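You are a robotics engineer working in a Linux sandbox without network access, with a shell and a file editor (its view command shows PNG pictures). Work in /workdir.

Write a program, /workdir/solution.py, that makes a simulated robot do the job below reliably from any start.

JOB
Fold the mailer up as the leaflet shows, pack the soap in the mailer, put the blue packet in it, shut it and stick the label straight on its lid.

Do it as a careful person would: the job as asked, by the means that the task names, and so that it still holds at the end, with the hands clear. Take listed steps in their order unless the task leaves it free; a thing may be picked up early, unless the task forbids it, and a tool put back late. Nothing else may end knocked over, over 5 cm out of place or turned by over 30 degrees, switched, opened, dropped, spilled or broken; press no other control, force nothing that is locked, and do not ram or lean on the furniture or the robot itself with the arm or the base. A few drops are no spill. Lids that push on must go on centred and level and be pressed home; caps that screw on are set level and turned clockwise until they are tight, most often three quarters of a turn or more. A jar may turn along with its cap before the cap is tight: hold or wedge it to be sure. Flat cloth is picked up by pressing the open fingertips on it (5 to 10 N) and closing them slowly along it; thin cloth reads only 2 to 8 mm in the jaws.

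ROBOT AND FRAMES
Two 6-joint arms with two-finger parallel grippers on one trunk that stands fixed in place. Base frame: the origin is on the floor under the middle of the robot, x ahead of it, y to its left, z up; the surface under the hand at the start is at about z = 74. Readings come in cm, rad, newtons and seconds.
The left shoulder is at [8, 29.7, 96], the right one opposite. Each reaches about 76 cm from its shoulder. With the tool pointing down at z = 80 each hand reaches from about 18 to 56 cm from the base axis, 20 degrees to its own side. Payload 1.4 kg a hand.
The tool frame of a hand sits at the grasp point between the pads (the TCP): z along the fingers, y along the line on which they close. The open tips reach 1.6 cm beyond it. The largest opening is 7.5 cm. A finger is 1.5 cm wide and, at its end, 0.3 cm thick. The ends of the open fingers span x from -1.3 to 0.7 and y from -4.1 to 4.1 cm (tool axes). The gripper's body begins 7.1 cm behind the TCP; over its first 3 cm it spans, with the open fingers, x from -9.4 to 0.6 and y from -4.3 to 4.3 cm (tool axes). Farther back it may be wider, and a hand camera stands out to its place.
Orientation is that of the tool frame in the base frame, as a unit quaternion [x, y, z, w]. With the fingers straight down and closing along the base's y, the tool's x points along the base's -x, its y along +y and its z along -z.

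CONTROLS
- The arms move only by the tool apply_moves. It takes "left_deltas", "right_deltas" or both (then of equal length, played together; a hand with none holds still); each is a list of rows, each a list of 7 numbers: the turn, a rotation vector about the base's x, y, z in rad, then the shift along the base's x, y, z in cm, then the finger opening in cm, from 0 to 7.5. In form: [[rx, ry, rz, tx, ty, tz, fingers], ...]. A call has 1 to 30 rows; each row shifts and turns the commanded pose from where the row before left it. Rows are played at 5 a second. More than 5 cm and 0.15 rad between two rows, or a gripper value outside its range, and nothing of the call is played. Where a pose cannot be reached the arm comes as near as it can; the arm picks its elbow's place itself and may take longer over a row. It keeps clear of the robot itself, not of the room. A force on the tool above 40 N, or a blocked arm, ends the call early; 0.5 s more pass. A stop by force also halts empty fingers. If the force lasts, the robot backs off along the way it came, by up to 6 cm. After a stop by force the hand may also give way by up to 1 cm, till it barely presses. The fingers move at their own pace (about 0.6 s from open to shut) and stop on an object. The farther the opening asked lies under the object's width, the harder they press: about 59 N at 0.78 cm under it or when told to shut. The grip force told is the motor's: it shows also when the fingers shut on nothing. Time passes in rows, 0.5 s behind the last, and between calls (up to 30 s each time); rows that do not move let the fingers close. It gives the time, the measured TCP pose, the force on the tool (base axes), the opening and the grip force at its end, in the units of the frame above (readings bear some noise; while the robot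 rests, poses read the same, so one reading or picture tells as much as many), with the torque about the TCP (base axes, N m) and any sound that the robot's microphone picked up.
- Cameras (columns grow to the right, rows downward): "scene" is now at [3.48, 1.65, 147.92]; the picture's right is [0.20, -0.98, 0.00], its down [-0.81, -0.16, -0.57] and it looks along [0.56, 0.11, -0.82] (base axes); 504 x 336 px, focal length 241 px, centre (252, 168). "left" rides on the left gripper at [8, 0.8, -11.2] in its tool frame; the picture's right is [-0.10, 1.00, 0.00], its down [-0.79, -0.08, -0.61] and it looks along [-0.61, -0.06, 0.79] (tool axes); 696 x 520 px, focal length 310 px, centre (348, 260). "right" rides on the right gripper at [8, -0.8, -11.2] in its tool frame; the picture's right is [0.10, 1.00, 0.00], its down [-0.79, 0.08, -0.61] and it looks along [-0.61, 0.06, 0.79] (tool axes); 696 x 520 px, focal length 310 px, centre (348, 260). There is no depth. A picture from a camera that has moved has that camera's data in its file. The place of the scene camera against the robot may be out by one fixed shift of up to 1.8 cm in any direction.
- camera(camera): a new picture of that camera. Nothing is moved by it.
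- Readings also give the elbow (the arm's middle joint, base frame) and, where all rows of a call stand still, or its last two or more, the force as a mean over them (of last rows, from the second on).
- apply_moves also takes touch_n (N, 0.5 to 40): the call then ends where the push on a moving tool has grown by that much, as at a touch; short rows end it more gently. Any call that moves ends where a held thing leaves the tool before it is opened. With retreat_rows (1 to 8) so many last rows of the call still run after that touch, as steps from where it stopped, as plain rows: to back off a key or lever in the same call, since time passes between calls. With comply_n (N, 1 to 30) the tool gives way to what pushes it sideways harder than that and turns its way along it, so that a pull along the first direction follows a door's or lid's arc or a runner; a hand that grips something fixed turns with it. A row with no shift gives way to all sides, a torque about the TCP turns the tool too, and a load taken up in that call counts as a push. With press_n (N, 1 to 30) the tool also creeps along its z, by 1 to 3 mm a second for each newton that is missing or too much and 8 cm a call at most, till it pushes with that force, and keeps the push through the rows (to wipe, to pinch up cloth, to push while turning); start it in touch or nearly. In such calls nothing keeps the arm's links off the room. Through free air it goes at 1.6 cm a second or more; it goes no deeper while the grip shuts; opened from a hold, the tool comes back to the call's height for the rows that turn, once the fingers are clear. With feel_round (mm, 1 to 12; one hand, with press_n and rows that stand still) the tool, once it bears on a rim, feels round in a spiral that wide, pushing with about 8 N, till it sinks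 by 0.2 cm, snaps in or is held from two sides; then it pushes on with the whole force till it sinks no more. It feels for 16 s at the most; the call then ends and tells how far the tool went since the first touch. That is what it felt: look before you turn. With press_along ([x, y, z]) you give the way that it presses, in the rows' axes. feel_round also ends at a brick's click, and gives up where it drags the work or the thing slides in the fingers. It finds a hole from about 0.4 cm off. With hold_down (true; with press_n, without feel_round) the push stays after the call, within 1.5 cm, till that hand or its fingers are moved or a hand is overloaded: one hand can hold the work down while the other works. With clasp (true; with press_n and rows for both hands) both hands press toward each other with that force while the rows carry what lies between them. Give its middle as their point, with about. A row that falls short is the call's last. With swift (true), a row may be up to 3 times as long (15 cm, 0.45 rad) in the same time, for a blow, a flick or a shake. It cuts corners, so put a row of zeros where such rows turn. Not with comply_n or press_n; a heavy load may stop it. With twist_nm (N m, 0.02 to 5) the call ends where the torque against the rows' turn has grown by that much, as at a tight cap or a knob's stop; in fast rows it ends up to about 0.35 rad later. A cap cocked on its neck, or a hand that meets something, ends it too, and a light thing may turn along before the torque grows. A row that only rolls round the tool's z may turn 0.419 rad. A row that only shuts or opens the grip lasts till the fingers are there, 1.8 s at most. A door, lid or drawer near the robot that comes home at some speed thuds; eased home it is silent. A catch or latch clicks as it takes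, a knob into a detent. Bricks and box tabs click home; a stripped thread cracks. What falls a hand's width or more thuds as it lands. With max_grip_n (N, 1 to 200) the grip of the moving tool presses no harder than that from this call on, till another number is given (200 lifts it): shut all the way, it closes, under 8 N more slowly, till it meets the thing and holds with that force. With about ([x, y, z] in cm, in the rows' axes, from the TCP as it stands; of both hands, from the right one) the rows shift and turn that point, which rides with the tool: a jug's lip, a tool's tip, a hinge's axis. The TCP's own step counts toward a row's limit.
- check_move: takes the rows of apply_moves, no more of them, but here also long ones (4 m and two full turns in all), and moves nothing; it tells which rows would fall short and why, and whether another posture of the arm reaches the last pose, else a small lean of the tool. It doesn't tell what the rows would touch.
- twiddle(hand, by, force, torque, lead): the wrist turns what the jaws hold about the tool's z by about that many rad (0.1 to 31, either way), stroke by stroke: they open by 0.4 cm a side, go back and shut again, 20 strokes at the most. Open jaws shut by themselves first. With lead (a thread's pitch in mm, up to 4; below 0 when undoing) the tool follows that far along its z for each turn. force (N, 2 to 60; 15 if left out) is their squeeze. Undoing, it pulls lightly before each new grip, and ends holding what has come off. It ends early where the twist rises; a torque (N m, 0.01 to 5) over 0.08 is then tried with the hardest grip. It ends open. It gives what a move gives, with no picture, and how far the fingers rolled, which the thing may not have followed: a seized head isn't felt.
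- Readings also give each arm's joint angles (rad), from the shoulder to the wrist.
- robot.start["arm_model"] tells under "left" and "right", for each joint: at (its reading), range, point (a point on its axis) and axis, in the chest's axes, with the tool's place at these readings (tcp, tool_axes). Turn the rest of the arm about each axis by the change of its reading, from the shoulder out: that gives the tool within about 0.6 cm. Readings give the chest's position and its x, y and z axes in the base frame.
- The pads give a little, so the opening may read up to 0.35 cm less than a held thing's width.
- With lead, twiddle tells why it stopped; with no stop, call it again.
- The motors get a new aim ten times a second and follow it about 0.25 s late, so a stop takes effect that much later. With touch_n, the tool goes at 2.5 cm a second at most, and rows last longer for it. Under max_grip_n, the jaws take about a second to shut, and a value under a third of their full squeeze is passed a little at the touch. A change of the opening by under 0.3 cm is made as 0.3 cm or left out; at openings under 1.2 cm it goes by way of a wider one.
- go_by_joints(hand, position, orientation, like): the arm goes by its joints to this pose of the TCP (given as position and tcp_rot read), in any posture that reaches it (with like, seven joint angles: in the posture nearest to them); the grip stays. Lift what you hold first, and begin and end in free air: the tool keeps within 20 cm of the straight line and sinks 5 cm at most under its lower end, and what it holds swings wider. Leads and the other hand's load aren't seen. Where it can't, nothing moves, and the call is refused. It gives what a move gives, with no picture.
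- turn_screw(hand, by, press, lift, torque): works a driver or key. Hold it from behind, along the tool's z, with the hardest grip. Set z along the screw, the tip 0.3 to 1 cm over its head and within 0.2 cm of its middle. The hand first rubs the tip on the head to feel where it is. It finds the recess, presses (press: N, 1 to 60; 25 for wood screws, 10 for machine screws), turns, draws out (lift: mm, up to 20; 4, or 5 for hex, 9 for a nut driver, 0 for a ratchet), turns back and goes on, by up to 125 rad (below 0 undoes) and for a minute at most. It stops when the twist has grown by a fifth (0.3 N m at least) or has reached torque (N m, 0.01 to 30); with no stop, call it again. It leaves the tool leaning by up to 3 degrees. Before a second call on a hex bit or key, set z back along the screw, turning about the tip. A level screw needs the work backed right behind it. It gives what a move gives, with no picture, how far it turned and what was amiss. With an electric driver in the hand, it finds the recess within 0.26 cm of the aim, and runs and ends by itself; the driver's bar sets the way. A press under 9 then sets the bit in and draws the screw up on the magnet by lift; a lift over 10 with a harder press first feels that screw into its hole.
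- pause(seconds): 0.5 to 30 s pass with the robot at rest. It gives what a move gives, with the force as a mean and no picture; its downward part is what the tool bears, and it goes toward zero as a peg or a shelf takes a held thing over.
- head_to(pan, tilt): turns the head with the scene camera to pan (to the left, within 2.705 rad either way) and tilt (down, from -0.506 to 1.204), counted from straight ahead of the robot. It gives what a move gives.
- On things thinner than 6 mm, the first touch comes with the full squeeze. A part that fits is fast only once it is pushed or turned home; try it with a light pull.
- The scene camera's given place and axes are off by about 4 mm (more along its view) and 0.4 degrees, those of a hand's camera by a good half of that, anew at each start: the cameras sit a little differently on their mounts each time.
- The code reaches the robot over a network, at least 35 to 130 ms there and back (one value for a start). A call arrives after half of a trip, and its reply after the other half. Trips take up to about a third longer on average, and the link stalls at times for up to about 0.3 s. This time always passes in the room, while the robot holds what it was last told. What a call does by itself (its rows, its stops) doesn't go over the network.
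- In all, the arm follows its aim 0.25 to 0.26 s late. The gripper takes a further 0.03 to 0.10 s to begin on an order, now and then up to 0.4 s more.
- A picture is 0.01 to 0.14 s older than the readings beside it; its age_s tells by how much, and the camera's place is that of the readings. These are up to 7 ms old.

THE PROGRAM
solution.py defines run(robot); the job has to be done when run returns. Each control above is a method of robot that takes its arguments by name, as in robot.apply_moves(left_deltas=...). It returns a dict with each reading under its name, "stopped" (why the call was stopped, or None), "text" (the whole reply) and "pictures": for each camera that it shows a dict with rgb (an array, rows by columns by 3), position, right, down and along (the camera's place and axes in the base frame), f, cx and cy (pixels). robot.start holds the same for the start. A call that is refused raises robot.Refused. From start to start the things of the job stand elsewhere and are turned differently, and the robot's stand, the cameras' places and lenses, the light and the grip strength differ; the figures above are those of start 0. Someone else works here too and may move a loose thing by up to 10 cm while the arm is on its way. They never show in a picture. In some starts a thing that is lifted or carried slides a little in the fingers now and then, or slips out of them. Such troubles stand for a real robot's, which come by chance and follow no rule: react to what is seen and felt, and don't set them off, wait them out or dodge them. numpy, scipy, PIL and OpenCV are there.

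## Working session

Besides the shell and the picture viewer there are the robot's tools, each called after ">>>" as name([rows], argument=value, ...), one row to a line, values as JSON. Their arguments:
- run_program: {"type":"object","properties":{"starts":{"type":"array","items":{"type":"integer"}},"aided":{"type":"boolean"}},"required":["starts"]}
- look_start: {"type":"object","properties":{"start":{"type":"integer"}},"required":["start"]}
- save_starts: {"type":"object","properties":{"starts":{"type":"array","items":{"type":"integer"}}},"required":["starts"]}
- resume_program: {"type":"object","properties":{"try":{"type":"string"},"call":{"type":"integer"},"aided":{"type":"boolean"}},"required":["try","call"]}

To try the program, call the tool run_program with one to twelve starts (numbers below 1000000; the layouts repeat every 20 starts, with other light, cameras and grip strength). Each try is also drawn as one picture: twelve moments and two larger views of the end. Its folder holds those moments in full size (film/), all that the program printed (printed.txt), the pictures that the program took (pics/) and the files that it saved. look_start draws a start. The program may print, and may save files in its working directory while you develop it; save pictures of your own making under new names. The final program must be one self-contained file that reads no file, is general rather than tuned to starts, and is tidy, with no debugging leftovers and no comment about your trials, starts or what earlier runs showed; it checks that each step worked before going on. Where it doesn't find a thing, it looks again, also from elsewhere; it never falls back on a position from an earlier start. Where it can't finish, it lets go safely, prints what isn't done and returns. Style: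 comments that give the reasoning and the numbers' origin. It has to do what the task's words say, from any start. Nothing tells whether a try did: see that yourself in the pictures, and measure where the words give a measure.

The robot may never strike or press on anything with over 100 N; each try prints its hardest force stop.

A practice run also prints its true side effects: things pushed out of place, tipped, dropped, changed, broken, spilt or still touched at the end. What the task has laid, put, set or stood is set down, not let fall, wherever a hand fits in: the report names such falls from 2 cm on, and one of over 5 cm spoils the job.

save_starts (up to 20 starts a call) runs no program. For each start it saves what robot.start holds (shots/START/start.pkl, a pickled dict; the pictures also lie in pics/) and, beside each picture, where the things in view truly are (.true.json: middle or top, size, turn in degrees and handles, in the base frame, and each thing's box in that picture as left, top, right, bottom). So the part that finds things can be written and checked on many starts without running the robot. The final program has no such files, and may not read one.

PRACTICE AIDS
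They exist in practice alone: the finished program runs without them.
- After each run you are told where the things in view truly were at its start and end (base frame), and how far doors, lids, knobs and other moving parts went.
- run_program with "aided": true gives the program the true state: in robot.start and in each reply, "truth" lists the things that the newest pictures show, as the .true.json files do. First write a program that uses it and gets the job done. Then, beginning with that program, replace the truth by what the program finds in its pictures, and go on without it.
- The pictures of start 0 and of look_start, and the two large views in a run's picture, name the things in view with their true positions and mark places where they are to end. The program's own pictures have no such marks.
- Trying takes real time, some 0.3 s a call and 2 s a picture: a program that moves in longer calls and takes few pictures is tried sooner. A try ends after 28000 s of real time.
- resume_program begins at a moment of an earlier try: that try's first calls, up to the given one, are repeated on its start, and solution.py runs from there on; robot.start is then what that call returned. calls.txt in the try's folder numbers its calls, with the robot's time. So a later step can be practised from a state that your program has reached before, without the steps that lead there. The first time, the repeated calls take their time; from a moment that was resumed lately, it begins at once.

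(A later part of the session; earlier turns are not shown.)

```bash
cd /workdir; cat dev/x.py
```

```text
def hand(x,y,z,yaw=0,lean=0,pitch=0,gap=0,tip=0.0,finger=0,up=0):
    """finger=1: outer finger's inner face at the point, -1 inner finger"""
    return shift(x,y,z)@rz(yaw)@ry(lean)@rx(pitch)@rz(90)@DOWN@shift(-tip,finger*gap/2,up-TIP),gap
MX=np.diag([-1.,1,1,1]); MY=np.diag([1.,-1,1,1])
def place(m,arm,way):
    return [(None if T is None else m.frame@(T if arm.side<0 else MX@T@MY),g) for T,g in way]
def tipof(m,arm,tip=0,finger=0):
    T=inv(m.frame)@arm.here
    if arm.side>0: T=MX@T@MY
    return at(T,[tip,-finger*arm.gap/2,TIP])
def tm(rig):
    t=truth(rig.reply)
    if 'x' in t: t.update(x=t['x']+0.45,y=t['y']-0.22)
    rig.mailer=(rig.mailer or Mailer(0,0,0)).changed(t); return rig.mailer
def press(rig,arm,n,rows=6):
    rig.note(rig.robot.apply_moves(**{arm.name+'_deltas':[[0]*6+[arm.gap_command]]*rows},press_n=n,press_along=[0,0,-1],hold_down=True)); rep(rig,'press',arm); tm(rig)
def to(rig,arm,h):
    rig.travel(arm,*place(rig.mailer,arm,[h])[0]); tm(rig)
def do(rig,m,arm,way,speed=4,tag='',**o):
    r=rig.follow({arm:place(m,arm,way)},speed,**o); rep(rig,tag,arm); tm(rig)
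    if r and 'touch_n' not in o: raise Failed(r)
    return r
def pressing(m,points,gap=0,yaws=range(-180,180,15),tilts=((0,12),(7,12),(-7,12),(0,19),(0,6))):
    return [(0.04*np.hypot(lean,pitch-12)+0.15*k,[(m.frame@hand(x,y,.3,yaw,lean,pitch,gap,TOE)[0],gap)]) for k,(x,y) in enumerate(points) for yaw in yaws for lean,pitch in tilts if not(gap and lean)]
def hold(rig,arm,points,beside=(),states=(),gap=0,n=25,up=3):
    (T,_),=rig.choose(arm,pressing(rig.mailer,[(-arm.side*x,y) for x,y in points],gap),[rig.mailer.changed(ch(**s)) for s in states],beside)
    rig.travel(arm,shift(z=up)@T,gap); rig.go(arm,shift(z=0.3)@T,speed=6); press(rig,arm,n); arm.busy=True
def unhold(rig,arm,z=3):
    rig.go(arm,shift(z=z)@arm.aim); arm.command=arm.reading.copy(); arm.busy=False; rep(rig,'unhold'); tm(rig)
def under(rig,arm,panel,finger):
    m=tm(rig); T=inv(m.placements()[panel])@arm.here
    if arm.side>0: T=MX@T@MY
    return at(T,[[HEEL,-finger*arm.gap/2,TIP],[TOE,-finger*arm.gap/2,TIP]]).ravel()
def drag(rig,goal,p):
    for _ in range(4):
        m=tm(rig); e=np.array(goal)-[m['x'],m['y'],m['yaw']]
        if np.hypot(*e[:2])<1.5 and abs(e[2])<5: break
        e=e*[1.1,1.1,1+3/p[0]]+np.r_[1.0*unit(e[:2]),0]
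        ms=[m.changed(dict(zip(('x','y','yaw'),e*t+[m['x'],m['y'],m['yaw']]))) for t in np.linspace(0,1,5)]
        W={}
        for a in rig.arms: W[a]=rig.choose(a,[(c,[(k.frame@inv(m.frame)@w[0][0],0) for k in ms]) for c,w in pressing(m,[(-a.side*p[0],p[1])])],ms,W.get(rig.left,()))
        for a in rig.arms: rig.travel(a,shift(z=3)@W[a][0][0],0); a.busy=True
        rig.follow({a:[(shift(z=.3)@W[a][0][0],0)] for a in rig.arms})
        rig.follow({a:[(None,None)]*5+[(shift(z=.3)@T,0) for T,_ in W[a][1:]]+[(None,None)] for a in rig.arms},4,press_n=5,press_along=[0,0,-1])
        rig.follow({a:[(shift(z=3)@a.here,0)] for a in rig.arms}); rep(rig,'dragged')
        for a in rig.arms: a.command=a.reading.copy(); a.busy=False
        ex(rig,x=goal[0],y=goal[1],yaw=goal[2])
def blocks3(rig):
    rig.blocks=dict(feeder=Block(on_table(59.3,-26,-86),(12,11.8,7.5)),leaflet=Block(on_table(74,-5,0),(8,36,21)))
def arc(x,y0,r,w,s=1): return x,y0+s*r*np.cos(np.radians(w)),0.15+r*np.sin(np.radians(w))
def flift(rig,arm,E,panel,hinge,angles,holder=None,comp=1.8,clear=0.03,gap=5,lean=8,pitch=0,tw=4,tip=HEEL):
    """E: flat-blank frame on the edge, x outward"""
    m=tm(rig); z0=0; Hg=PANELS[hinge][1]
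    def H(d,z,w=0,lean=lean,pitch=pitch,tip=tip,tw=tw,up=0):
        T,g=hand(d,0,z+z0,tw,lean,pitch,gap,tip,1,up); p=at(E,[0,0,0.1])
        return shift(*(at(Hg@rx(w)@inv(Hg),p)-p))@E@T,g
    to(rig,arm,H(0.7,3))
    if not rig.other(arm).busy: holder(place(m,arm,[H(0,0,w) for w in (0,*angles)]+[H(0,0,w,42,12+.4*w) for w in (30,50,70)]))
    rig.follow({arm:place(m,arm,[H(0.7,0.6)])}); rig.settle(arm,place(m,arm,[H(0.7,0.6)])[0][0])
    rig.follow({arm:place(m,arm,[H(0.7,-0.7)])},0.7,touch_n=4)
    z0=tipof(m,arm,tip,1)[2]
    do(rig,m,arm,[H(0.7,clear),H(0.05,clear),H(-comp,clear+0.05*comp)],1.5,f'z0 {z0:.2f} push'); log('    ',under(rig,arm,panel,1))
    for w in angles:
        do(rig,m,arm,[H(-comp,clear+0.05*comp,w)],4,f'w{w}'); u=under(rig,arm,panel,1); log('    ',u)
        if min(u[2],u[5])>0.6: break
    do(rig,m,arm,[H(-comp,0,w*0.75),H(0,0,w*0.6),H(1.5,0,w*0.6)],5,'rel')
    return H
def ch(**st):
    o={}
    for k,v in st.items():
        k=k.replace('fe','front ear').replace('be','back ear').replace('P','+').replace('M','-')
        for kk in ([k] if k in PANELS or k in('x','y','yaw') else [k+'+',k+'-']): o[kk]=v
    return o
def ex(rig,**st):
    rig.mailer=rig.mailer.changed(ch(**st)); tm(rig)
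def need(rig,**st):
    ex(rig,**st)
    for k,v in ch(**st).items():
        if tm(rig)[k]<0.6*v: raise Failed(k)
def pushing(m,arm,panel,u,v,yaw,lean,pitch,gap=0,finger=0,beyond=0.0):
    """a finger touching the outer face of a panel, tip over flat point (u,v) (right-hand numbers)"""
    P=m.placements()[panel]
    T=place(m,arm,[hand(0,0,0,yaw,lean,pitch,gap,0,finger)])[0][0]
    T=shift(*(at(P,[-arm.side*u,v,0])-m.frame[:3,3]))@T
    B=HAND_BALLS[HAND_BALLS[:,4]==finger*arm.side] if finger else HAND_BALLS[HAND_BALLS[:,4]!=0]
    p=at(inv(P)@T,B[:,:3]+np.outer(B[:,4],[0,gap/2,0])); n,o=PANEL_SIDES[panel]
    over=(p[:,:2]@n.T-o).max(1)<0.5*B[:,3]
    return shift(*(P[:3,2]*(beyond-np.max((p[:,2]+B[:,3])[over],initial=0))))@T,gap
def A(w,g=0,r=2.6): return hand(*arc(5,-5.15,r,w,-1),90,w-90,30,g)
def grab(rig,o,w,goal):
    m=tm(rig); f=m['front']
    to(rig,o,A(f,4,7.5)); do(rig,m,o,[A(f,4),(None,0),(None,0),(None,0)],6,'pinch',max_grip_n=25); o.busy=True
    m=m.changed(dict(zip(('x','y','yaw'),goal))); do(rig,m,o,[A(w),(shift(z=-.3)@A(w)[0],0)],6,'carry'); ex(rig,x=m['x'],y=m['y'],yaw=m['yaw'],front=w)
    return m
def letgo(rig,o,m,w):
    do(rig,m,o,[A(w),A(w,3)],6,'open'); do(rig,m,o,[A(w,3,8)],6,'letgo'); o.busy=False
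def keyed(t,table):
    K=np.array(table,float); return [np.interp(t,K[:,0],c) for c in K.T[1:]]
def ears(rig,arm):
    tag='-' if arm.side>0 else '+'
    for ear,v,K in(('back ear',6.5,[(0,10,42,0),(50,3,34,29),(95,-4,33,32),(142,-4,29,39)]),('front ear',-6.6,[(0,34,33,21),(50,33,18,21),(95,35,10,40),(142,70,10,40)])):
        m=tm(rig); way=[pushing(m.changed({ear+tag:w}),arm,ear+tag,13.0,v,*keyed(w,K)) for w in [-15,*range(0,150,18)]]; T,g=way[0]
        rig.travel(arm,shift(*m.frame[:3,:3]@[-2*arm.side,0,2])@T,g); rig.go(arm,T,speed=6)
        rig.follow({arm:way[1:]},7); rep(rig,ear,arm)
        need(rig,**{ear+tag:120}); rig.wait(6)
        rig.follow({arm:way[:3:-1]},8); ex(rig,**{ear+tag:85}); tm(rig)
        rig.go(arm,shift(*(m.frame[:3,:3]@[-4*arm.side,0,3]))@arm.aim); rep(rig,'up'); tm(rig)
    snap(rig,arm,'a')
def sidestate(phi):
    k=max(phi-90,0); return dict(side=min(phi,90),rim=min(0.6*k,90),inner=k-min(0.6*k,90))
def sidepoint(phi,u,y,z=0):
    return at(Mailer(0,0,0).changed(ch(**sidestate(phi))).placements()['inner+'],[u,y,z])-[0,0,TABLE]
def handle(rig,name):
    return [at(inv(rig.mailer.frame),np.array(t['handles'][0])+[.45,-.22,0]) for t in rig.reply.get('truth',[]) if TN.get(t['name'][7:])==name]
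def S(st,out=0,u=19.1):
    if np.isscalar(st): st=(st,0,0)
    phi=sum(st); P=Mailer(0,0,0).changed(ch(side=st[0],rim=st[1],inner=st[2])).placements()['inner+']
    lean=np.interp(phi,[0,60,90,150,200,240],[52,28,15,8,8,0]); gap=np.interp(phi,[50,110,200,245],[0,6.5,6.5,4.5])
    return hand(*(at(P,[u,-2,np.interp(phi,[0,110],[-1.6,-0.25])-out])-[0,0,TABLE]),0,lean,np.interp(phi,[0,120,220],[3,16,24]),gap,0,-1)
def raise_side(rig,arm,m):
    o=rig.other(arm); f=tm(rig)["front"]
    def tilted(t,h): return shift(x=-20)@ry(-t)@shift(x=20)@h[0],h[1]
    def tilto(t,h): return shift(x=20)@ry(t)@shift(x=-20)@h[0],h[1]
    to(rig,arm,tilted(13,S(0,0,23)))
    do(rig,m,o,[tilto(13,A(f-6))],5,'tilt'); snap(rig,arm,'a')
    do(rig,m,arm,[tilted(13,S(-3)),tilted(13,S(12))],6,'in')
    rig.follow({arm:place(m,arm,[tilted(13*(1-k),S(12+48*k)) for k in(.25,.5,.75,1)]),o:place(m,o,[tilto(13-14.5*k,A(f+(91-f)*k)) for k in(.25,.5,.75,1)])},6); rep(rig,'down',o,arm); ex(rig,front=90)
def earhold(rig,arm,n=10):
    tag='-' if arm.side>0 else '+'; m=tm(rig)
    def H(mm,dz=0,dg=0):
        P=mm.changed(dict(x=0,y=0,yaw=0)).placements()
        a,b=[at(P[e+tag],[-arm.side*12.5,s*9.33,0.15])*[-arm.side,1,1]-[0,0,TABLE] for e,s in(('front ear',-1),('back ear',1))]
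        d=b-a
        return hand(*((a+b)/2+dz*UP),np.degrees(np.arctan2(d[1],d[0])),0,16,np.linalg.norm(d)-0.3+dg)
    to(rig,arm,H(m,1.5)); rig.settle(arm,place(m,arm,[H(m,1.0)])[0][0]); snap(rig,arm,'a')
    do(rig,m,arm,[H(m,0)],2,'touch')
    for t in(.5,1): do(rig,m,arm,[H(m.changed({k:m[k]+t*(92-m[k]) for k in('front','back','front ear'+tag,'back ear'+tag)}),-0.15*t)],2,'in')
    press(rig,arm,n); arm.busy=True; snap(rig,arm,'a')
def roll(rig,arm,m,K):
    K=np.array(K)
    for a,b in zip(K,K[1:]):
        for half in np.linspace(a,b,7)[1:].reshape(2,3,3):
            do(rig,m,arm,[S(s) for s in half],6,f'p{half[-1].sum():.0f}')
def Q(g,z=2.3,y=-1.6): return hand(9,y,z,0,0,24,g)
def click(rig,arm,m):
    c=rig.clicks-DRY
    for g,z in((3,1.9),(2.2,1.8),(1.35,2.2)): do(rig,m,arm,[Q(g,z),(None,None)],3,f'g{g}',max_grip_n=45)
    for n in(7,7,10):
        do(rig,m,arm,[Q(0)]+[(None,None)]*8,4,'shut',max_grip_n=n); log(rig.reply.get(arm.name+'_grasp_force'))
        for k in range(1,4):
            if rig.clicks>c: break
            do(rig,m,arm,[Q(0,2.3-.5*k),(None,None)],2,'down')
        do(rig,m,arm,[(None,1.5)],4,'open'); do(rig,m,arm,[Q(1.5)],4,'up')
        if rig.clicks>c: return snap(rig,arm,'a')
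    raise Failed('click')
def leave(rig,arm,m):
    tag='-' if arm.side>0 else '+'
    do(rig,m,arm,[(None,4)],6,'open'); do(rig,m,arm,[Q(4,9)],6,'up'); ex(rig,**{k+tag:90 for k in('side','rim','inner')})
def walls(rig):
    L,R=rig.arms; m=tm(rig); b=m['back']
    def G(d,gap,out=0,lean=-20): T,g=hand(*arc(4.5,5.15,15.55,b,-1),90,lean,35,gap,0,-1,d/.82); return shift(y=-out)@shift(x=.7*d)@T,g
    to(rig,R,G(-2,4,1.2,-10))
    (T,_),=rig.choose(L,pressing(m,[(-4,17)]),[m.changed(dict(back=0))])
    rig.travel(L,shift(*(m.frame[:3,1]*-1.0+8*UP))@T,0); rig.go(L,shift(z=.3)@T,speed=6); rep(rig,'rock'); L.busy=True
    do(rig,m,R,[G(0.8,4,1.2,-10),G(2.7,3.8,0.2)],6,'under'); R.busy=True
    unhold(rig,L,9); to(rig,L,hand(22,12,12,0,20,15))
    do(rig,m,R,[(None,0)]*4,4,'pinch',max_grip_n=25); assert DRY or R.gap>0.15
    F=lambda w,r,g=0: hand(*arc(4.5,-5.15,r,w,-1),90,w-90,35,g)
    m=m.changed(dict(zip('xy',at(m.frame,[0,1.5,0]))))
    do(rig,m,R,[F(70,4.2),F(90,4.2)],6,'up')
    m=m.changed(dict(x=34.5,y=5,yaw=-99)); do(rig,m,R,[F(90,4.2)],8,'carry'); ex(rig,x=34.5,y=5,yaw=-99)
    do(rig,m,R,[F(90,1.5)],1.5,'seat',touch_n=5); r=tipof(m,R)[2]-.15; log('r',r,under(rig,R,'front',0))
    for w in(110,130,146):
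        do(rig,m,R,[F(w-8,r),F(w,r)],6,f'w{w}')
    rig.wait(10); snap(rig,L,'a')
    do(rig,m,R,[F(w,r) for w in (130,110,88)],6,'back'); ex(rig,front=88)
    B=lambda w,x=5.5: hand(*arc(x,5.15,np.interp(w,[100,130],[15.6,11]),w),0,np.interp(w,[30,130],[48,8]),np.interp(w,[30,80],[15,0]),0,TOE)
    to(rig,L,hand(11,21.5,4,0,48,15,0,TOE))
    do(rig,m,R,[(None,3)],6,'open'); do(rig,m,R,[F(88,8,3)],6,'rel'); R.busy=False; need(rig,front=80); keep(rig,'front'); L.busy=True
    hold(rig,R,[(17.5,0),(18.5,-2)],place(m,L,[B(w) for w in(60,90,120,148)]),[dict(back=w) for w in range(60,141,10)],2.5); m=tm(rig)
    do(rig,m,L,[hand(9.5,22,2,0,48,15,0,TOE),hand(5.5,22,2,0,48,15,0,TOE)]+[B(w) for w in range(28,149,10)],8,'over')
    rig.wait(10); snap(rig,None,'a')
    do(rig,m,L,[B(w) for w in range(140,60,-10)],8,'rel'); L.busy=False; need(rig,back=80); unhold(rig,R); rig.wait(); tm(rig); keep(rig,'back')
def raise_side2(rig,arm,m):
    o=rig.other(arm)
    def tilted(t,h,s=1): return shift(x=-9.5*s)@ry(-t*s)@shift(x=9.5*s)@h[0],h[1]
    to(rig,arm,tilted(9,S(0,0,23)))
    do(rig,m,o,[tilted(9,Q(0),-1)],5,'tilt'); snap(rig,arm,'a')
    do(rig,m,arm,[tilted(9,S(-3)),tilted(9,S(12))],6,'in')
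    rig.follow({arm:place(m,arm,[tilted(9*(1-k),S(12+48*k)) for k in(.25,.5,.75,1)]),o:place(m,o,[tilted(9-9*k,Q(0,2.3-.3*k),-1) for k in(.25,.5,.75,1)])},6); rep(rig,'down',o,arm)
def true_thing(rig,name):
    if DRY: return {'soap':on_table(57.1,25.3,-99),'blue packet':on_table(35.8,36.7,-66),'label':on_table(54.3,-26.1,-86)}[name]
    snap(rig,None,'a'); t,=[t for t in rig.robot.cam['truth'] if t['name']==name]
    return on_table(t['centre'][0]+.45,t['centre'][1]-.22,t['yaw'])
def transfer(rig,arm,P,size,across,goals):
    """across: 0 = fingers close along the thing's x, 90 = along its y"""
    width=size[across//90]; opts=[]
    for flip in(0,180):
        for pitch in range(-30,46,15):
            for lean in(0,5,-5,10,-10):
                G=hand(0,0,0.45+0.8*abs(np.sin(np.radians(pitch)))+width/2*abs(np.sin(np.radians(lean))),across+flip,lean,pitch)[0]
                opts+=[(0.02*abs(pitch-10)+0.08*abs(lean),[(P@G,7.5),(g@G,width+.8),(shift(z=7.5)@g@G,width+.8),(P@G@shift(z=-6),7.5)]) for g in goals]
    (A_,_),(B,gap),_,(U,_)=rig.choose(arm,opts); log('   ',near(rig,arm,B,gap,4))
    rig.travel(arm,U,7.5); snap(rig,arm,'a'); rig.go(arm,A_,speed=8)
    rig.follow({arm:[(None,0)]*10},max_grip_n=7.5); rep(rig,'grip',arm); arm.busy=True
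    rig.go(arm,U,carrying=True); snap(rig,arm,'a')
    rig.travel(arm,shift(z=7.5)@B,speed=15); snap(rig,arm,'a'); rig.go(arm,shift(z=.8)@B,speed=8); rig.go(arm,shift(z=-.5)@B,speed=1.5,touch_n=4); rep(rig,'set',arm)
    rig.follow({arm:[(None,gap)]*2}); rig.go(arm,shift(z=7)@B); rep(rig,'packed',arm); snap(rig,arm,'a'); arm.busy=False; tm(rig)
def overfold(rig,arm,panel,u,v,K,off,rest=84,start=-18):
    m=tm(rig); way=[pushing(m.changed({panel:w}),arm,panel,u,v,*keyed(w,K)) for w in [start,*range(18,150,18)]]; T,g=way[0]
    rig.travel(arm,shift(*m.frame[:3,:3]@(np.array(off)*[-arm.side,1,1]))@T,g); rig.go(arm,T,speed=6)
    for k in(1,3,5,7): rig.push(arm,way[k:k+2]); rep(rig,panel,arm)
    need(rig,**{panel:120}); rig.wait(6); snap(rig,None,'a')
    rig.follow({arm:way[:2:-1]},8); ex(rig,**{panel:rest})
    rig.go(arm,shift(*m.frame[:3,:3]@(np.array(off)*[-arm.side,1,1]))@arm.aim); rep(rig,'up'); tm(rig)
def LP(g=0,d=0): return hand(6.3+d,5.15,9.3+.5*d,90,0,72,g)
WING=[(0,95,8,42),(50,95,-5,42),(95,95,-36,42),(142,85,-55,42)]
def flaps(rig):
    L,R=rig.arms; m=tm(rig)
    to(rig,L,LP(4,7)); do(rig,m,L,[LP(4)],8,'in'); do(rig,m,L,[(None,0)]*5,6,'pinch',max_grip_n=40); do(rig,m,L,[(shift(z=-.5)@LP()[0],0)],6,'down'); L.busy=True
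    overfold(rig,R,'wing+',11.9,15.3,WING,(3,0,1))
    overfold(rig,R,'tuck',3,24.1,[(0,90,0,45),(50,80,0,36),(142,80,-3,36)],(1,0,2.5),start=-10); keep(rig,'tuck')
    do(rig,m,L,[LP()],6,'up'); do(rig,m,L,[(None,3)],6,'open'); do(rig,m,L,[LP(3,8)],8,'out'); L.busy=False
    m=grab(rig,R,90,(39,4,-90))
    overfold(rig,L,'wing-',11.9,15.3,WING,(3,0,1)); letgo(rig,R,m,90); keep(rig,'flaps')
def roof(lid,tuck,e,d=3.3,x=2.5,pitch=30):
    P=Mailer(0,0,0).changed(dict(back=90,lid=lid,tuck=tuck)).placements()
    a,b=at(P['tuck'],[x,TUCK_Y+d,0]),at(P['lid'],[x,TUCK_Y-e,0]); v=b-a
    return hand(*((a+b)/2-[0,0,TABLE]),90,-np.degrees(np.arctan2(v[2],v[1])),pitch,np.linalg.norm(v))
def shut(rig,arm):
    m=tm(rig); T,g=roof(0,106,1.0)
    to(rig,arm,(shift(0,.5,3.2)@T,g+1)); do(rig,m,arm,[(shift(0,.5,0)@T,g+1)],6,'at')
    for st in((5,106,1.4),(15,106,2),(25,107,2.5),(35,108,2.9),(45,110,3.1),(55,113,3.5),(63,114,3.8),(70,110,3.8)):
        do(rig,m,arm,[roof(*st)],5,f'lid{st[0]}',max_grip_n=25)
        if st[0] in(25,63): snap(rig,arm,'a')
    ex(rig,lid=70,tuck=100)
    P=lambda w,e: hand(*arc(2.5,5.15,9.97-e,90-w,-1)+np.array([0,0,5.45+.25]),90,-10,20,4.5,0,1)
    for w in(74,82,90): do(rig,m,arm,[P(w,3.5)],4,f'lid{w}')
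    do(rig,m,arm,[P(97,3.5)],1,'home',touch_n=12); snap(rig,arm,'a'); rig.wait(5)
    do(rig,m,arm,[(shift(z=8)@P(90,3.5)[0],4.5)],5,'up'); ex(rig,lid=90,tuck=90); snap(rig,arm,'a'); rig.wait(3); rep(rig,'shut'); keep(rig,'shut')
def lab(rig,tag):
    for t in rig.reply.get('truth',[]):
        if t['name'].startswith('label'): log('   ',tag,{k:v for k,v in t.items() if k not in('box',)})
def label(rig,P,e=60,phi=-15,flip=-1):
    L,R=rig.arms; m=tm(rig)
    def G(F,y,z,e,g): return F@shift(0,y,z)@rx(-e)@rz(phi)@hand(0,0,0,-90*flip,90*flip,0,g,0,flip)[0],g
    F=P@shift(0,-3.75,7.5); c,s=np.cos(np.radians(e)),np.sin(np.radians(e))
    def step(tag,way,speed=4,**o): rig.follow({R:way},speed,**o); rep(rig,tag,R); lab(rig,tag); snap(rig,R,'a')
    rig.travel(R,*G(F,1.5*c-2.5,-1.5*s+1,e,4))
    step('in',[G(F,1.5*c-1,-1.5*s,e,4),G(F,1.5*c+.1,-1.5*s,e,4)])
    step('hook',[G(F,1.35,0,e,4)],2)
    step('shut',[G(F,1.4,0.2,e,g) for g in(3,2,1,0,0,0,0)],5,max_grip_n=30)
    step('peel',[G(F,7.5-6.1*np.cos(w),6.1*np.sin(w),e,0) for w in(.25,.5)],3)
    step('peel',[G(F,7.5-r*np.cos(w),r*np.sin(w),e,0) for r,w in((6.2,.75),(6.6,.9),(10,.95))],3); snap(rig,None,'a'); R.busy=True
    F=m.frame@shift(1.7,3.9,5.6); e=35
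    arcp=lambda w,r=6.1,z=0,g=0: G(F,-r*np.cos(np.radians(w)),z+r*np.sin(np.radians(w)),e,g)
    rig.travel(R,*arcp(e,z=2.5),speed=12); step('over',[arcp(e,z=1)]); snap(rig,None,'a')
    W=rig.choose(L,[(c,[(m.frame@shift(y=y)@inv(m.frame)@shift(z=5.3)@w[0][0],w[0][1]) for y in(0,-2)]) for c,w in pressing(m,[(1.7,2.6)],0,range(-180,180,30),[(l,p) for l in(-30,-15,0,15,30) for p in(12,25,38)])],beside=[arcp(6,g=2),arcp(e),arcp(20,14,g=2)])
    rig.travel(L,shift(0,5,6)@W[0][0],W[0][1]); snap(rig,L,'a')
    step('touch',[arcp(e),arcp(e-6)],2); step('lay',[arcp(w) for w in(22,15,8)],3); snap(rig,L,'a')
    for T,g in W:
        rig.follow({L:[(shift(z=1)@L.here,g),(shift(z=1)@T,g)]}); rig.go(L,shift(z=-1.5)@T,speed=2,touch_n=8); rep(rig,'press',L)
    step('open',[arcp(8,g=g) for g in(1,2,2)]); step('out',[arcp(5,9,g=2),arcp(20,14,g=2)],3); R.busy=False
    rig.travel(R,rig.rest_pose(R)); snap(rig,L,'a')
    for y in(-2,-3.5):
        T=m.frame@shift(y=y)@inv(m.frame)@W[1][0]
        rig.follow({L:[(shift(z=1)@L.here,g),(shift(z=1)@T,g)]}); rig.go(L,shift(z=-1.5)@T,speed=2,touch_n=8); rep(rig,'press',L)
    rig.go(L,shift(z=8)@T); snap(rig,L,'a'); lab(rig,'end')
```

```bash
cd /workdir; cat dev/lib/a_geom.py dev/lib/b_mailer.py dev/lib/d_room.py
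```

```text
import re

import cv2
import numpy as np
from scipy.ndimage import map_coordinates
from scipy.optimize import least_squares
from scipy.spatial.distance import cdist
from scipy.spatial.transform import Rotation

TABLE = 74.0            # height of the table top; the calibration absorbs what it is off by
UP = np.array([0.0, 0.0, 1.0])


class Failed(Exception):
    """A step of the job could not be done."""


# --------------------------------------------------------------------------- geometry
# Poses are 4 x 4 matrices, lengths are in cm and angles in degrees (joints: rad).

def shift(x=0.0, y=0.0, z=0.0):
    T = np.eye(4)
    T[:3, 3] = x, y, z
    return T


def turn(axis, degrees):
    """A turn about coordinate axis 0, 1 or 2."""
    c, s = np.cos(np.radians(degrees)), np.sin(np.radians(degrees))
    i, j = (axis + 1) % 3, (axis + 2) % 3
    T = np.eye(4)
    T[i, i], T[i, j], T[j, i], T[j, j] = c, -s, s, c
    return T


def rx(degrees):
    return turn(0, degrees)


def ry(degrees):
    return turn(1, degrees)


def rz(degrees):
    return turn(2, degrees)


def pose(rotation, position):
    T = shift(*position)
    T[:3, :3] = rotation
    return T


def twist(v):
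    """The pose given by a shift and a rotation vector in degrees."""
    return pose(cv2.Rodrigues(np.radians(np.asarray(v[3:6], float)))[0], v[:3])


def inv(T):
    return pose(T[:3, :3].T, -T[:3, :3].T @ T[:3, 3])


def at(T, points):
    return np.asarray(points, float) @ T[:3, :3].T + T[:3, 3]


def step_between(A, B):
    """Shift and rotation vector (rad) from pose A to pose B, in the outer axes."""
    return B[:3, 3] - A[:3, 3], Rotation.from_matrix(B[:3, :3] @ A[:3, :3].T).as_rotvec()


def blend(A, B, t):
    d, w = step_between(A, B)
    return pose(cv2.Rodrigues(w * t)[0] @ A[:3, :3], A[:3, 3] + d * t)


def on_table(x, y, yaw):
    return shift(x, y, TABLE) @ rz(yaw)


def wrap(degrees, period=360):
    return (degrees + period / 2) % period - period / 2


def unit(v):
    v = np.asarray(v, float)
    return v / np.maximum(np.linalg.norm(v, axis=-1, keepdims=True), 1e-9)


DOWN = ry(180)          # fingers down, hand camera toward the robot
TIP = 1.6               # the fingertips' reach beyond the TCP
FINGERTIP = TIP * UP


# --------------------------------------------------------------------------- the arms

class Arm:
    """Kinematics of one arm, and the difference between its readings and the truth.

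    The link lengths and joint ranges are those of robot.start["arm_model"].
    """

    UPPER, FORE, FORE_BEND, WRIST = 26.4, 25.224, 0.2402, 7.4
    HAND = np.array([4.4, 0.0, 16.63])
    LOW = np.array([-2.583, -1.536, 0.36, -1.536, 0.035, -2.059])    # elbow: short of straight
    HIGH = np.array([3.019, 2.059, 3.054, 1.536, 3.107, 2.059])
    # Likely size of each error: six joint zeros (degrees), the foot's place (cm), and the
    # camera's shift (cm) and turn (degrees) on its mount.
    SPREAD = np.array([1.2, 0.4, 0.5, 3, 3, 3, 1.0, 1.0, 0.4, 0.3, 0.3, 0.5, 0.2, 0.2, 0.2])
    SAG = np.radians(0.4)   # the wrist gives about this much under a level hand's weight

    def __init__(self, name, start):
        self.name = name
        self.side = 1 if name == "left" else -1
        self.foot = np.array([6.0, 30.0 * self.side, 96.0])
        self.error = np.zeros(15)
        self.busy = False                       # whether it holds something
        self.take_reading(start)
        self.command = self.reading.copy()      # the commanded pose, as the robot counts it
        self.gap_command = min(self.gap, 7.5)
        self.mount = inv(self.reading) @ camera_pose(start["pictures"][name])

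    def take_reading(self, reply):
        rotation = Rotation.from_quat(reply[self.name + "_tcp_rot"]).as_matrix()
        self.reading = pose(rotation, reply[self.name + "_position"])
        self.force = np.array(reply[self.name + "_ft_force"], float)
        self.gap = float(reply[self.name + "_finger_gap"])

    def frames(self, q):
        """Poses of the shoulder, elbow, the two wrist joints and the TCP."""
        d = np.degrees(q)
        bend = np.degrees(self.FORE_BEND)
        shoulder = shift(*self.foot) @ rz(-self.side * d[0]) @ shift(x=2.0)
        elbow = shoulder @ ry(d[1]) @ shift(z=self.UPPER)
        wrist = elbow @ ry(d[2] - bend) @ shift(z=self.FORE)
        knuckle = wrist @ ry(d[3] + bend) @ shift(z=self.WRIST)
        tcp = knuckle @ rx(self.side * (90 - d[4])) @ rz(-self.side * d[5]) @ shift(*self.HAND)
        return shoulder, elbow, wrist, knuckle, tcp

    def joints(self, T):
        """Inverse kinematics, elbow up. Beyond reach, the elbow angle falls out of range."""
        R = T[:3, :3]
        knuckle = T[:3, 3] - R @ self.HAND - self.foot
        yaw = np.arctan2(knuckle[1], knuckle[0])
        out = np.array([np.cos(yaw), np.sin(yaw), 0.0])
        pitch = (np.arctan2(R[:, 2] @ out, R[2, 2]) + 0.5) % (2 * np.pi) - 0.5
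        swing = np.arcsin(np.clip(R[1, 2] * out[0] - R[0, 2] * out[1], -1, 1))
        axis = np.cos(pitch) * out - np.sin(pitch) * UP
        roll = np.arctan2(R[:, 1] @ axis, R[:, 0] @ axis)
        r = knuckle @ out - 2.0 - self.WRIST * np.sin(pitch)
        h = knuckle[2] - self.WRIST * np.cos(pitch)
        c = (r * r + h * h - self.UPPER ** 2 - self.FORE ** 2) / (2 * self.UPPER * self.FORE)
        bend = np.arccos(np.clip(c, -1, 1)) - max(c - 1, 0)
        lift = np.arctan2(r, h) - np.arctan2(self.FORE * np.sin(bend),
                                             self.UPPER + self.FORE * np.cos(bend))
        elbow = bend + self.FORE_BEND
        return np.array([-self.side * yaw, lift, elbow, pitch - lift - elbow,
                         np.pi / 2 + self.side * swing, self.side * roll])

    def joint_errors(self, q, error):
        pitch = q[1] + q[2] + q[3]
        sag = [0, 0, 0, np.sin(pitch), -0.5 * np.cos(pitch) * np.cos(q[4]), 0]
        return np.radians(error[:6]) + self.SAG * np.array(sag)

    def to_true(self, reading, error=None):
        error = self.error if error is None else error
        q = self.joints(reading)
        return shift(*error[6:9]) @ self.frames(q + self.joint_errors(q, error))[-1]

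    def motor_joints(self, T):
        """The joint readings at which the tool truly has pose T."""
        q = self.joints(shift(*-self.error[6:9]) @ T)
        return q - self.joint_errors(q, self.error)

    def to_reading(self, T):
        return self.frames(self.motor_joints(T))[-1]

    def camera_at(self, reading, error=None):
        error = self.error if error is None else error
        return self.to_true(reading, error) @ self.mount @ twist(error[9:])

    def slack(self, T):
        """How far (rad) the tightest joint is from its end with the tool at T."""
        q = self.motor_joints(T)
        return min((q - self.LOW).min(), (self.HIGH - q).min())

    @property
    def here(self):
        return self.to_true(self.reading)

    @property
    def aim(self):
        return self.to_true(self.command)


def camera_pose(picture):
    return pose(np.array([picture["right"], picture["down"], picture["along"]]).T,
                picture["position"])


# --------------------------------------------------------------------------- the mailer
# Mailer frame: origin on the table under the middle of the floor panel, x along its length,
# y toward the lid. The outlines were measured on a top view of the flat blank.

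CARD = 0.3
WALL_Y, LID_Y, TUCK_Y, TUCK_END = 5.15, 10.45, 20.42, 25.05
EAR_X, SIDE_X, RIM_X, INNER_X, INNER_END, WING_X = 8.98, 9.33, 14.62, 15.31, 20.36, 8.18


def _panels():
    """name -> (parent, hinge frame whose x is the crease, outline on the flat blank)."""
    def both(half):
        return half + [(-x, y) for x, y in half[::-1]]

    def hinge(x, y, yaw):
        return shift(x, y, CARD / 2) @ rz(yaw)

    panels = {
        "floor": (None, None, both([(SIDE_X, -WALL_Y), (SIDE_X, WALL_Y)])),
        "front": ("floor", hinge(0, -WALL_Y, 180),
                  both([(0.5, -9.45), (1.05, -10.4), (EAR_X, -10.4), (EAR_X, -WALL_Y)])),
        "back": ("floor", hinge(0, WALL_Y, 0), both([(EAR_X, WALL_Y), (EAR_X, LID_Y)])),
        "lid": ("back", hinge(0, LID_Y, 0), both([(WING_X, LID_Y), (WING_X, TUCK_Y)])),
        "tuck": ("lid", hinge(0, TUCK_Y, 0),
                 both([(7.75, TUCK_Y), (7.7, 23.47), (7.05, 24.46), (6.09, TUCK_END)])),
    }
    ear = [(EAR_X, 5.42), (13.4, 5.42), (13.7, 5.75), (13.7, 8.63), (11.2, 10.08), (EAR_X, 10.23)]
    wing = [(WING_X, 10.65), (9.56, 11.04), (11.06, 12.44), (12.57, 14.82), (12.57, 18.19),
            (WING_X, 19.74)]
    for s, tag in ((1, "+"), (-1, "-")):
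        for name, parent, x, outline in (
                ("front ear", "front", EAR_X, [(x, -y) for x, y in ear[::-1]]),
                ("back ear", "back", EAR_X, ear),
                ("wing", "lid", WING_X, wing),
                ("side", "floor", SIDE_X, [(SIDE_X, -5.3), (RIM_X, -5.3), (RIM_X, 5.3), (SIDE_X, 5.3)]),
                ("rim", "side" + tag, RIM_X,
                 [(RIM_X, -4.9), (INNER_X, -4.87), (INNER_X, 4.87), (RIM_X, 4.9)]),
                ("inner", "rim" + tag, INNER_X,
                 [(INNER_X, -4.87), (INNER_END, -4.59), (INNER_END, 4.59), (INNER_X, 4.87)])):
            panels[name + tag] = (parent, hinge(s * x, 0, -90 * s),
                                  [(s * u, v) for u, v in outline][::s])
    return {name: (parent, frame, np.array(outline))
            for name, (parent, frame, outline) in panels.items()}


PANELS = _panels()


class Mailer:
    """Where the mailer lies and how far each crease is folded."""

    def __init__(self, x, y, yaw):
        self.state = dict.fromkeys(PANELS, 0.0)
        self.state.update(x=x, y=y, yaw=yaw)

    def __getitem__(self, key):
        return self.state[key]

    def changed(self, changes):
        other = Mailer(0, 0, 0)
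        other.state = {**self.state, **changes}
        return other

    @property
    def frame(self):
        return on_table(self["x"], self["y"], self["yaw"])

    def placements(self):
        """For each panel, the pose that takes flat-blank coordinates to the room."""
        placed = {}
        for name, (parent, hinge, _) in PANELS.items():
            if parent is None:
                placed[name] = self.frame
            elif self[name]:
                placed[name] = placed[parent] @ hinge @ rx(self[name]) @ inv(hinge)
            else:
                placed[name] = placed[parent]
        return placed

    def crease(self, name):
        """Frame of a panel's crease: x along it, y along the panel while it is unfolded."""
        parent, hinge, _ = PANELS[name]
        return self.placements()[parent] @ hinge


# --------------------------------------------------------------------------- keeping clear

HEEL, TOE = -0.85, 0.7      # a fingertip's corners along the tool's x; the toe is on the camera's side


def _hand_balls():
    """Balls (x, y, z, radius, finger) that fill the shut hand, in the tool's frame."""
    balls = []
    for h in (0.2, 0.7, 1.3, 2.0, 2.8, 3.7, 4.7, 5.9, 7.2):        # height over the fingertips
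        r = (0.27 + 0.28 * h) / 2
        back = np.interp(h, [0, 1, 3, 5, 8.7], [HEEL, -1.2, -3.0, -5.5, -9.4])
        for x in np.linspace(back + r, TOE - r, int((TOE - back) / (r + 0.35)) + 1):
            balls += [(x, side * r, TIP - h, r, side) for side in (1, -1)]
    balls += [(x, y, -8.6, 1.7, 0) for x in np.linspace(-8, -0.8, 4) for y in np.linspace(-2.9, 2.9, 4)]
    balls += [(-4.4, 0, z, 3.5, 0) for z in (-11.5, -14, -16.6)]                      # motor
    balls += [(x, 0, -13, 1.1, 0) for x in (0, 2, 4, 6)] + [(8.6, 0, -12.2, 2.3, 0)]    # camera
    return np.array(balls)


HAND_BALLS = _hand_balls()
# How much of the usual 2 cm margin each ball is let off, as the fingers taper toward the work.
TOUCHING = np.r_[np.clip(2.2 - 0.25 * (TIP - HAND_BALLS[:, 2]), 0, 2), np.zeros(8)]


def arm_balls(arm, T, gap):
    """Balls (x, y, z, radius) that fill the hand and the forearm with the tool at T."""
    hand = HAND_BALLS[:, :3] + np.outer(HAND_BALLS[:, 4], [0, gap / 2, 0])
    _, elbow, wrist, knuckle, _ = (F[:3, 3] for F in arm.frames(arm.joints(T)))
    links = np.vstack([(knuckle + wrist) / 2, np.linspace(wrist, elbow, 7)])
    return np.c_[np.vstack([at(T, hand), links]), np.r_[HAND_BALLS[:, 3], np.full(len(links), 4.3)]]


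def _panel_sides():
    """For each panel, the lines (normal, offset) round its convex hull."""
    sides = {}
    for name, (_, _, outline) in PANELS.items():
        hull = cv2.convexHull(outline.astype(np.float32))[:, 0]
        normals = unit((np.roll(hull, -1, 0) - hull)[:, ::-1] * [1, -1])
        sides[name] = normals, (normals * hull).sum(1)
    return sides


PANEL_SIDES = _panel_sides()


def panel_gaps(mailer, balls):
    """name -> each ball's distance from that panel."""
    gaps = {}
    for name, T in mailer.placements().items():
        p = at(inv(T), balls[..., :3])
        normals, offsets = PANEL_SIDES[name]
        beside = np.maximum((p[..., :2] @ normals.T - offsets).max(-1), 0)
        gaps[name] = np.hypot(beside, np.maximum(np.abs(p[..., 2] - CARD / 2) - CARD / 2, 0)) - balls[..., 3]
    return gaps


class Block:
    """A box given by the pose of the middle of its underside, and its size."""

    def __init__(self, frame, size):
        self.frame, self.size = frame, np.array(size, float)

    def gaps(self, balls):
        p = at(inv(self.frame), balls[..., :3]) - [0, 0, self.size[2] / 2]
        beyond = np.abs(p) - self.size / 2
        return np.linalg.norm(np.maximum(beyond, 0), axis=-1) + np.minimum(beyond.max(-1), 0) - balls[..., 3]


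TRUNK = Block(shift(6, 0, 83.3), (20, 80, 6))       # the plate that carries the arms


def ball_gaps(balls, others):
    return (cdist(balls[:, :3], others[:, :3]) - others[:, 3]).min(1) - balls[:, 3]
```

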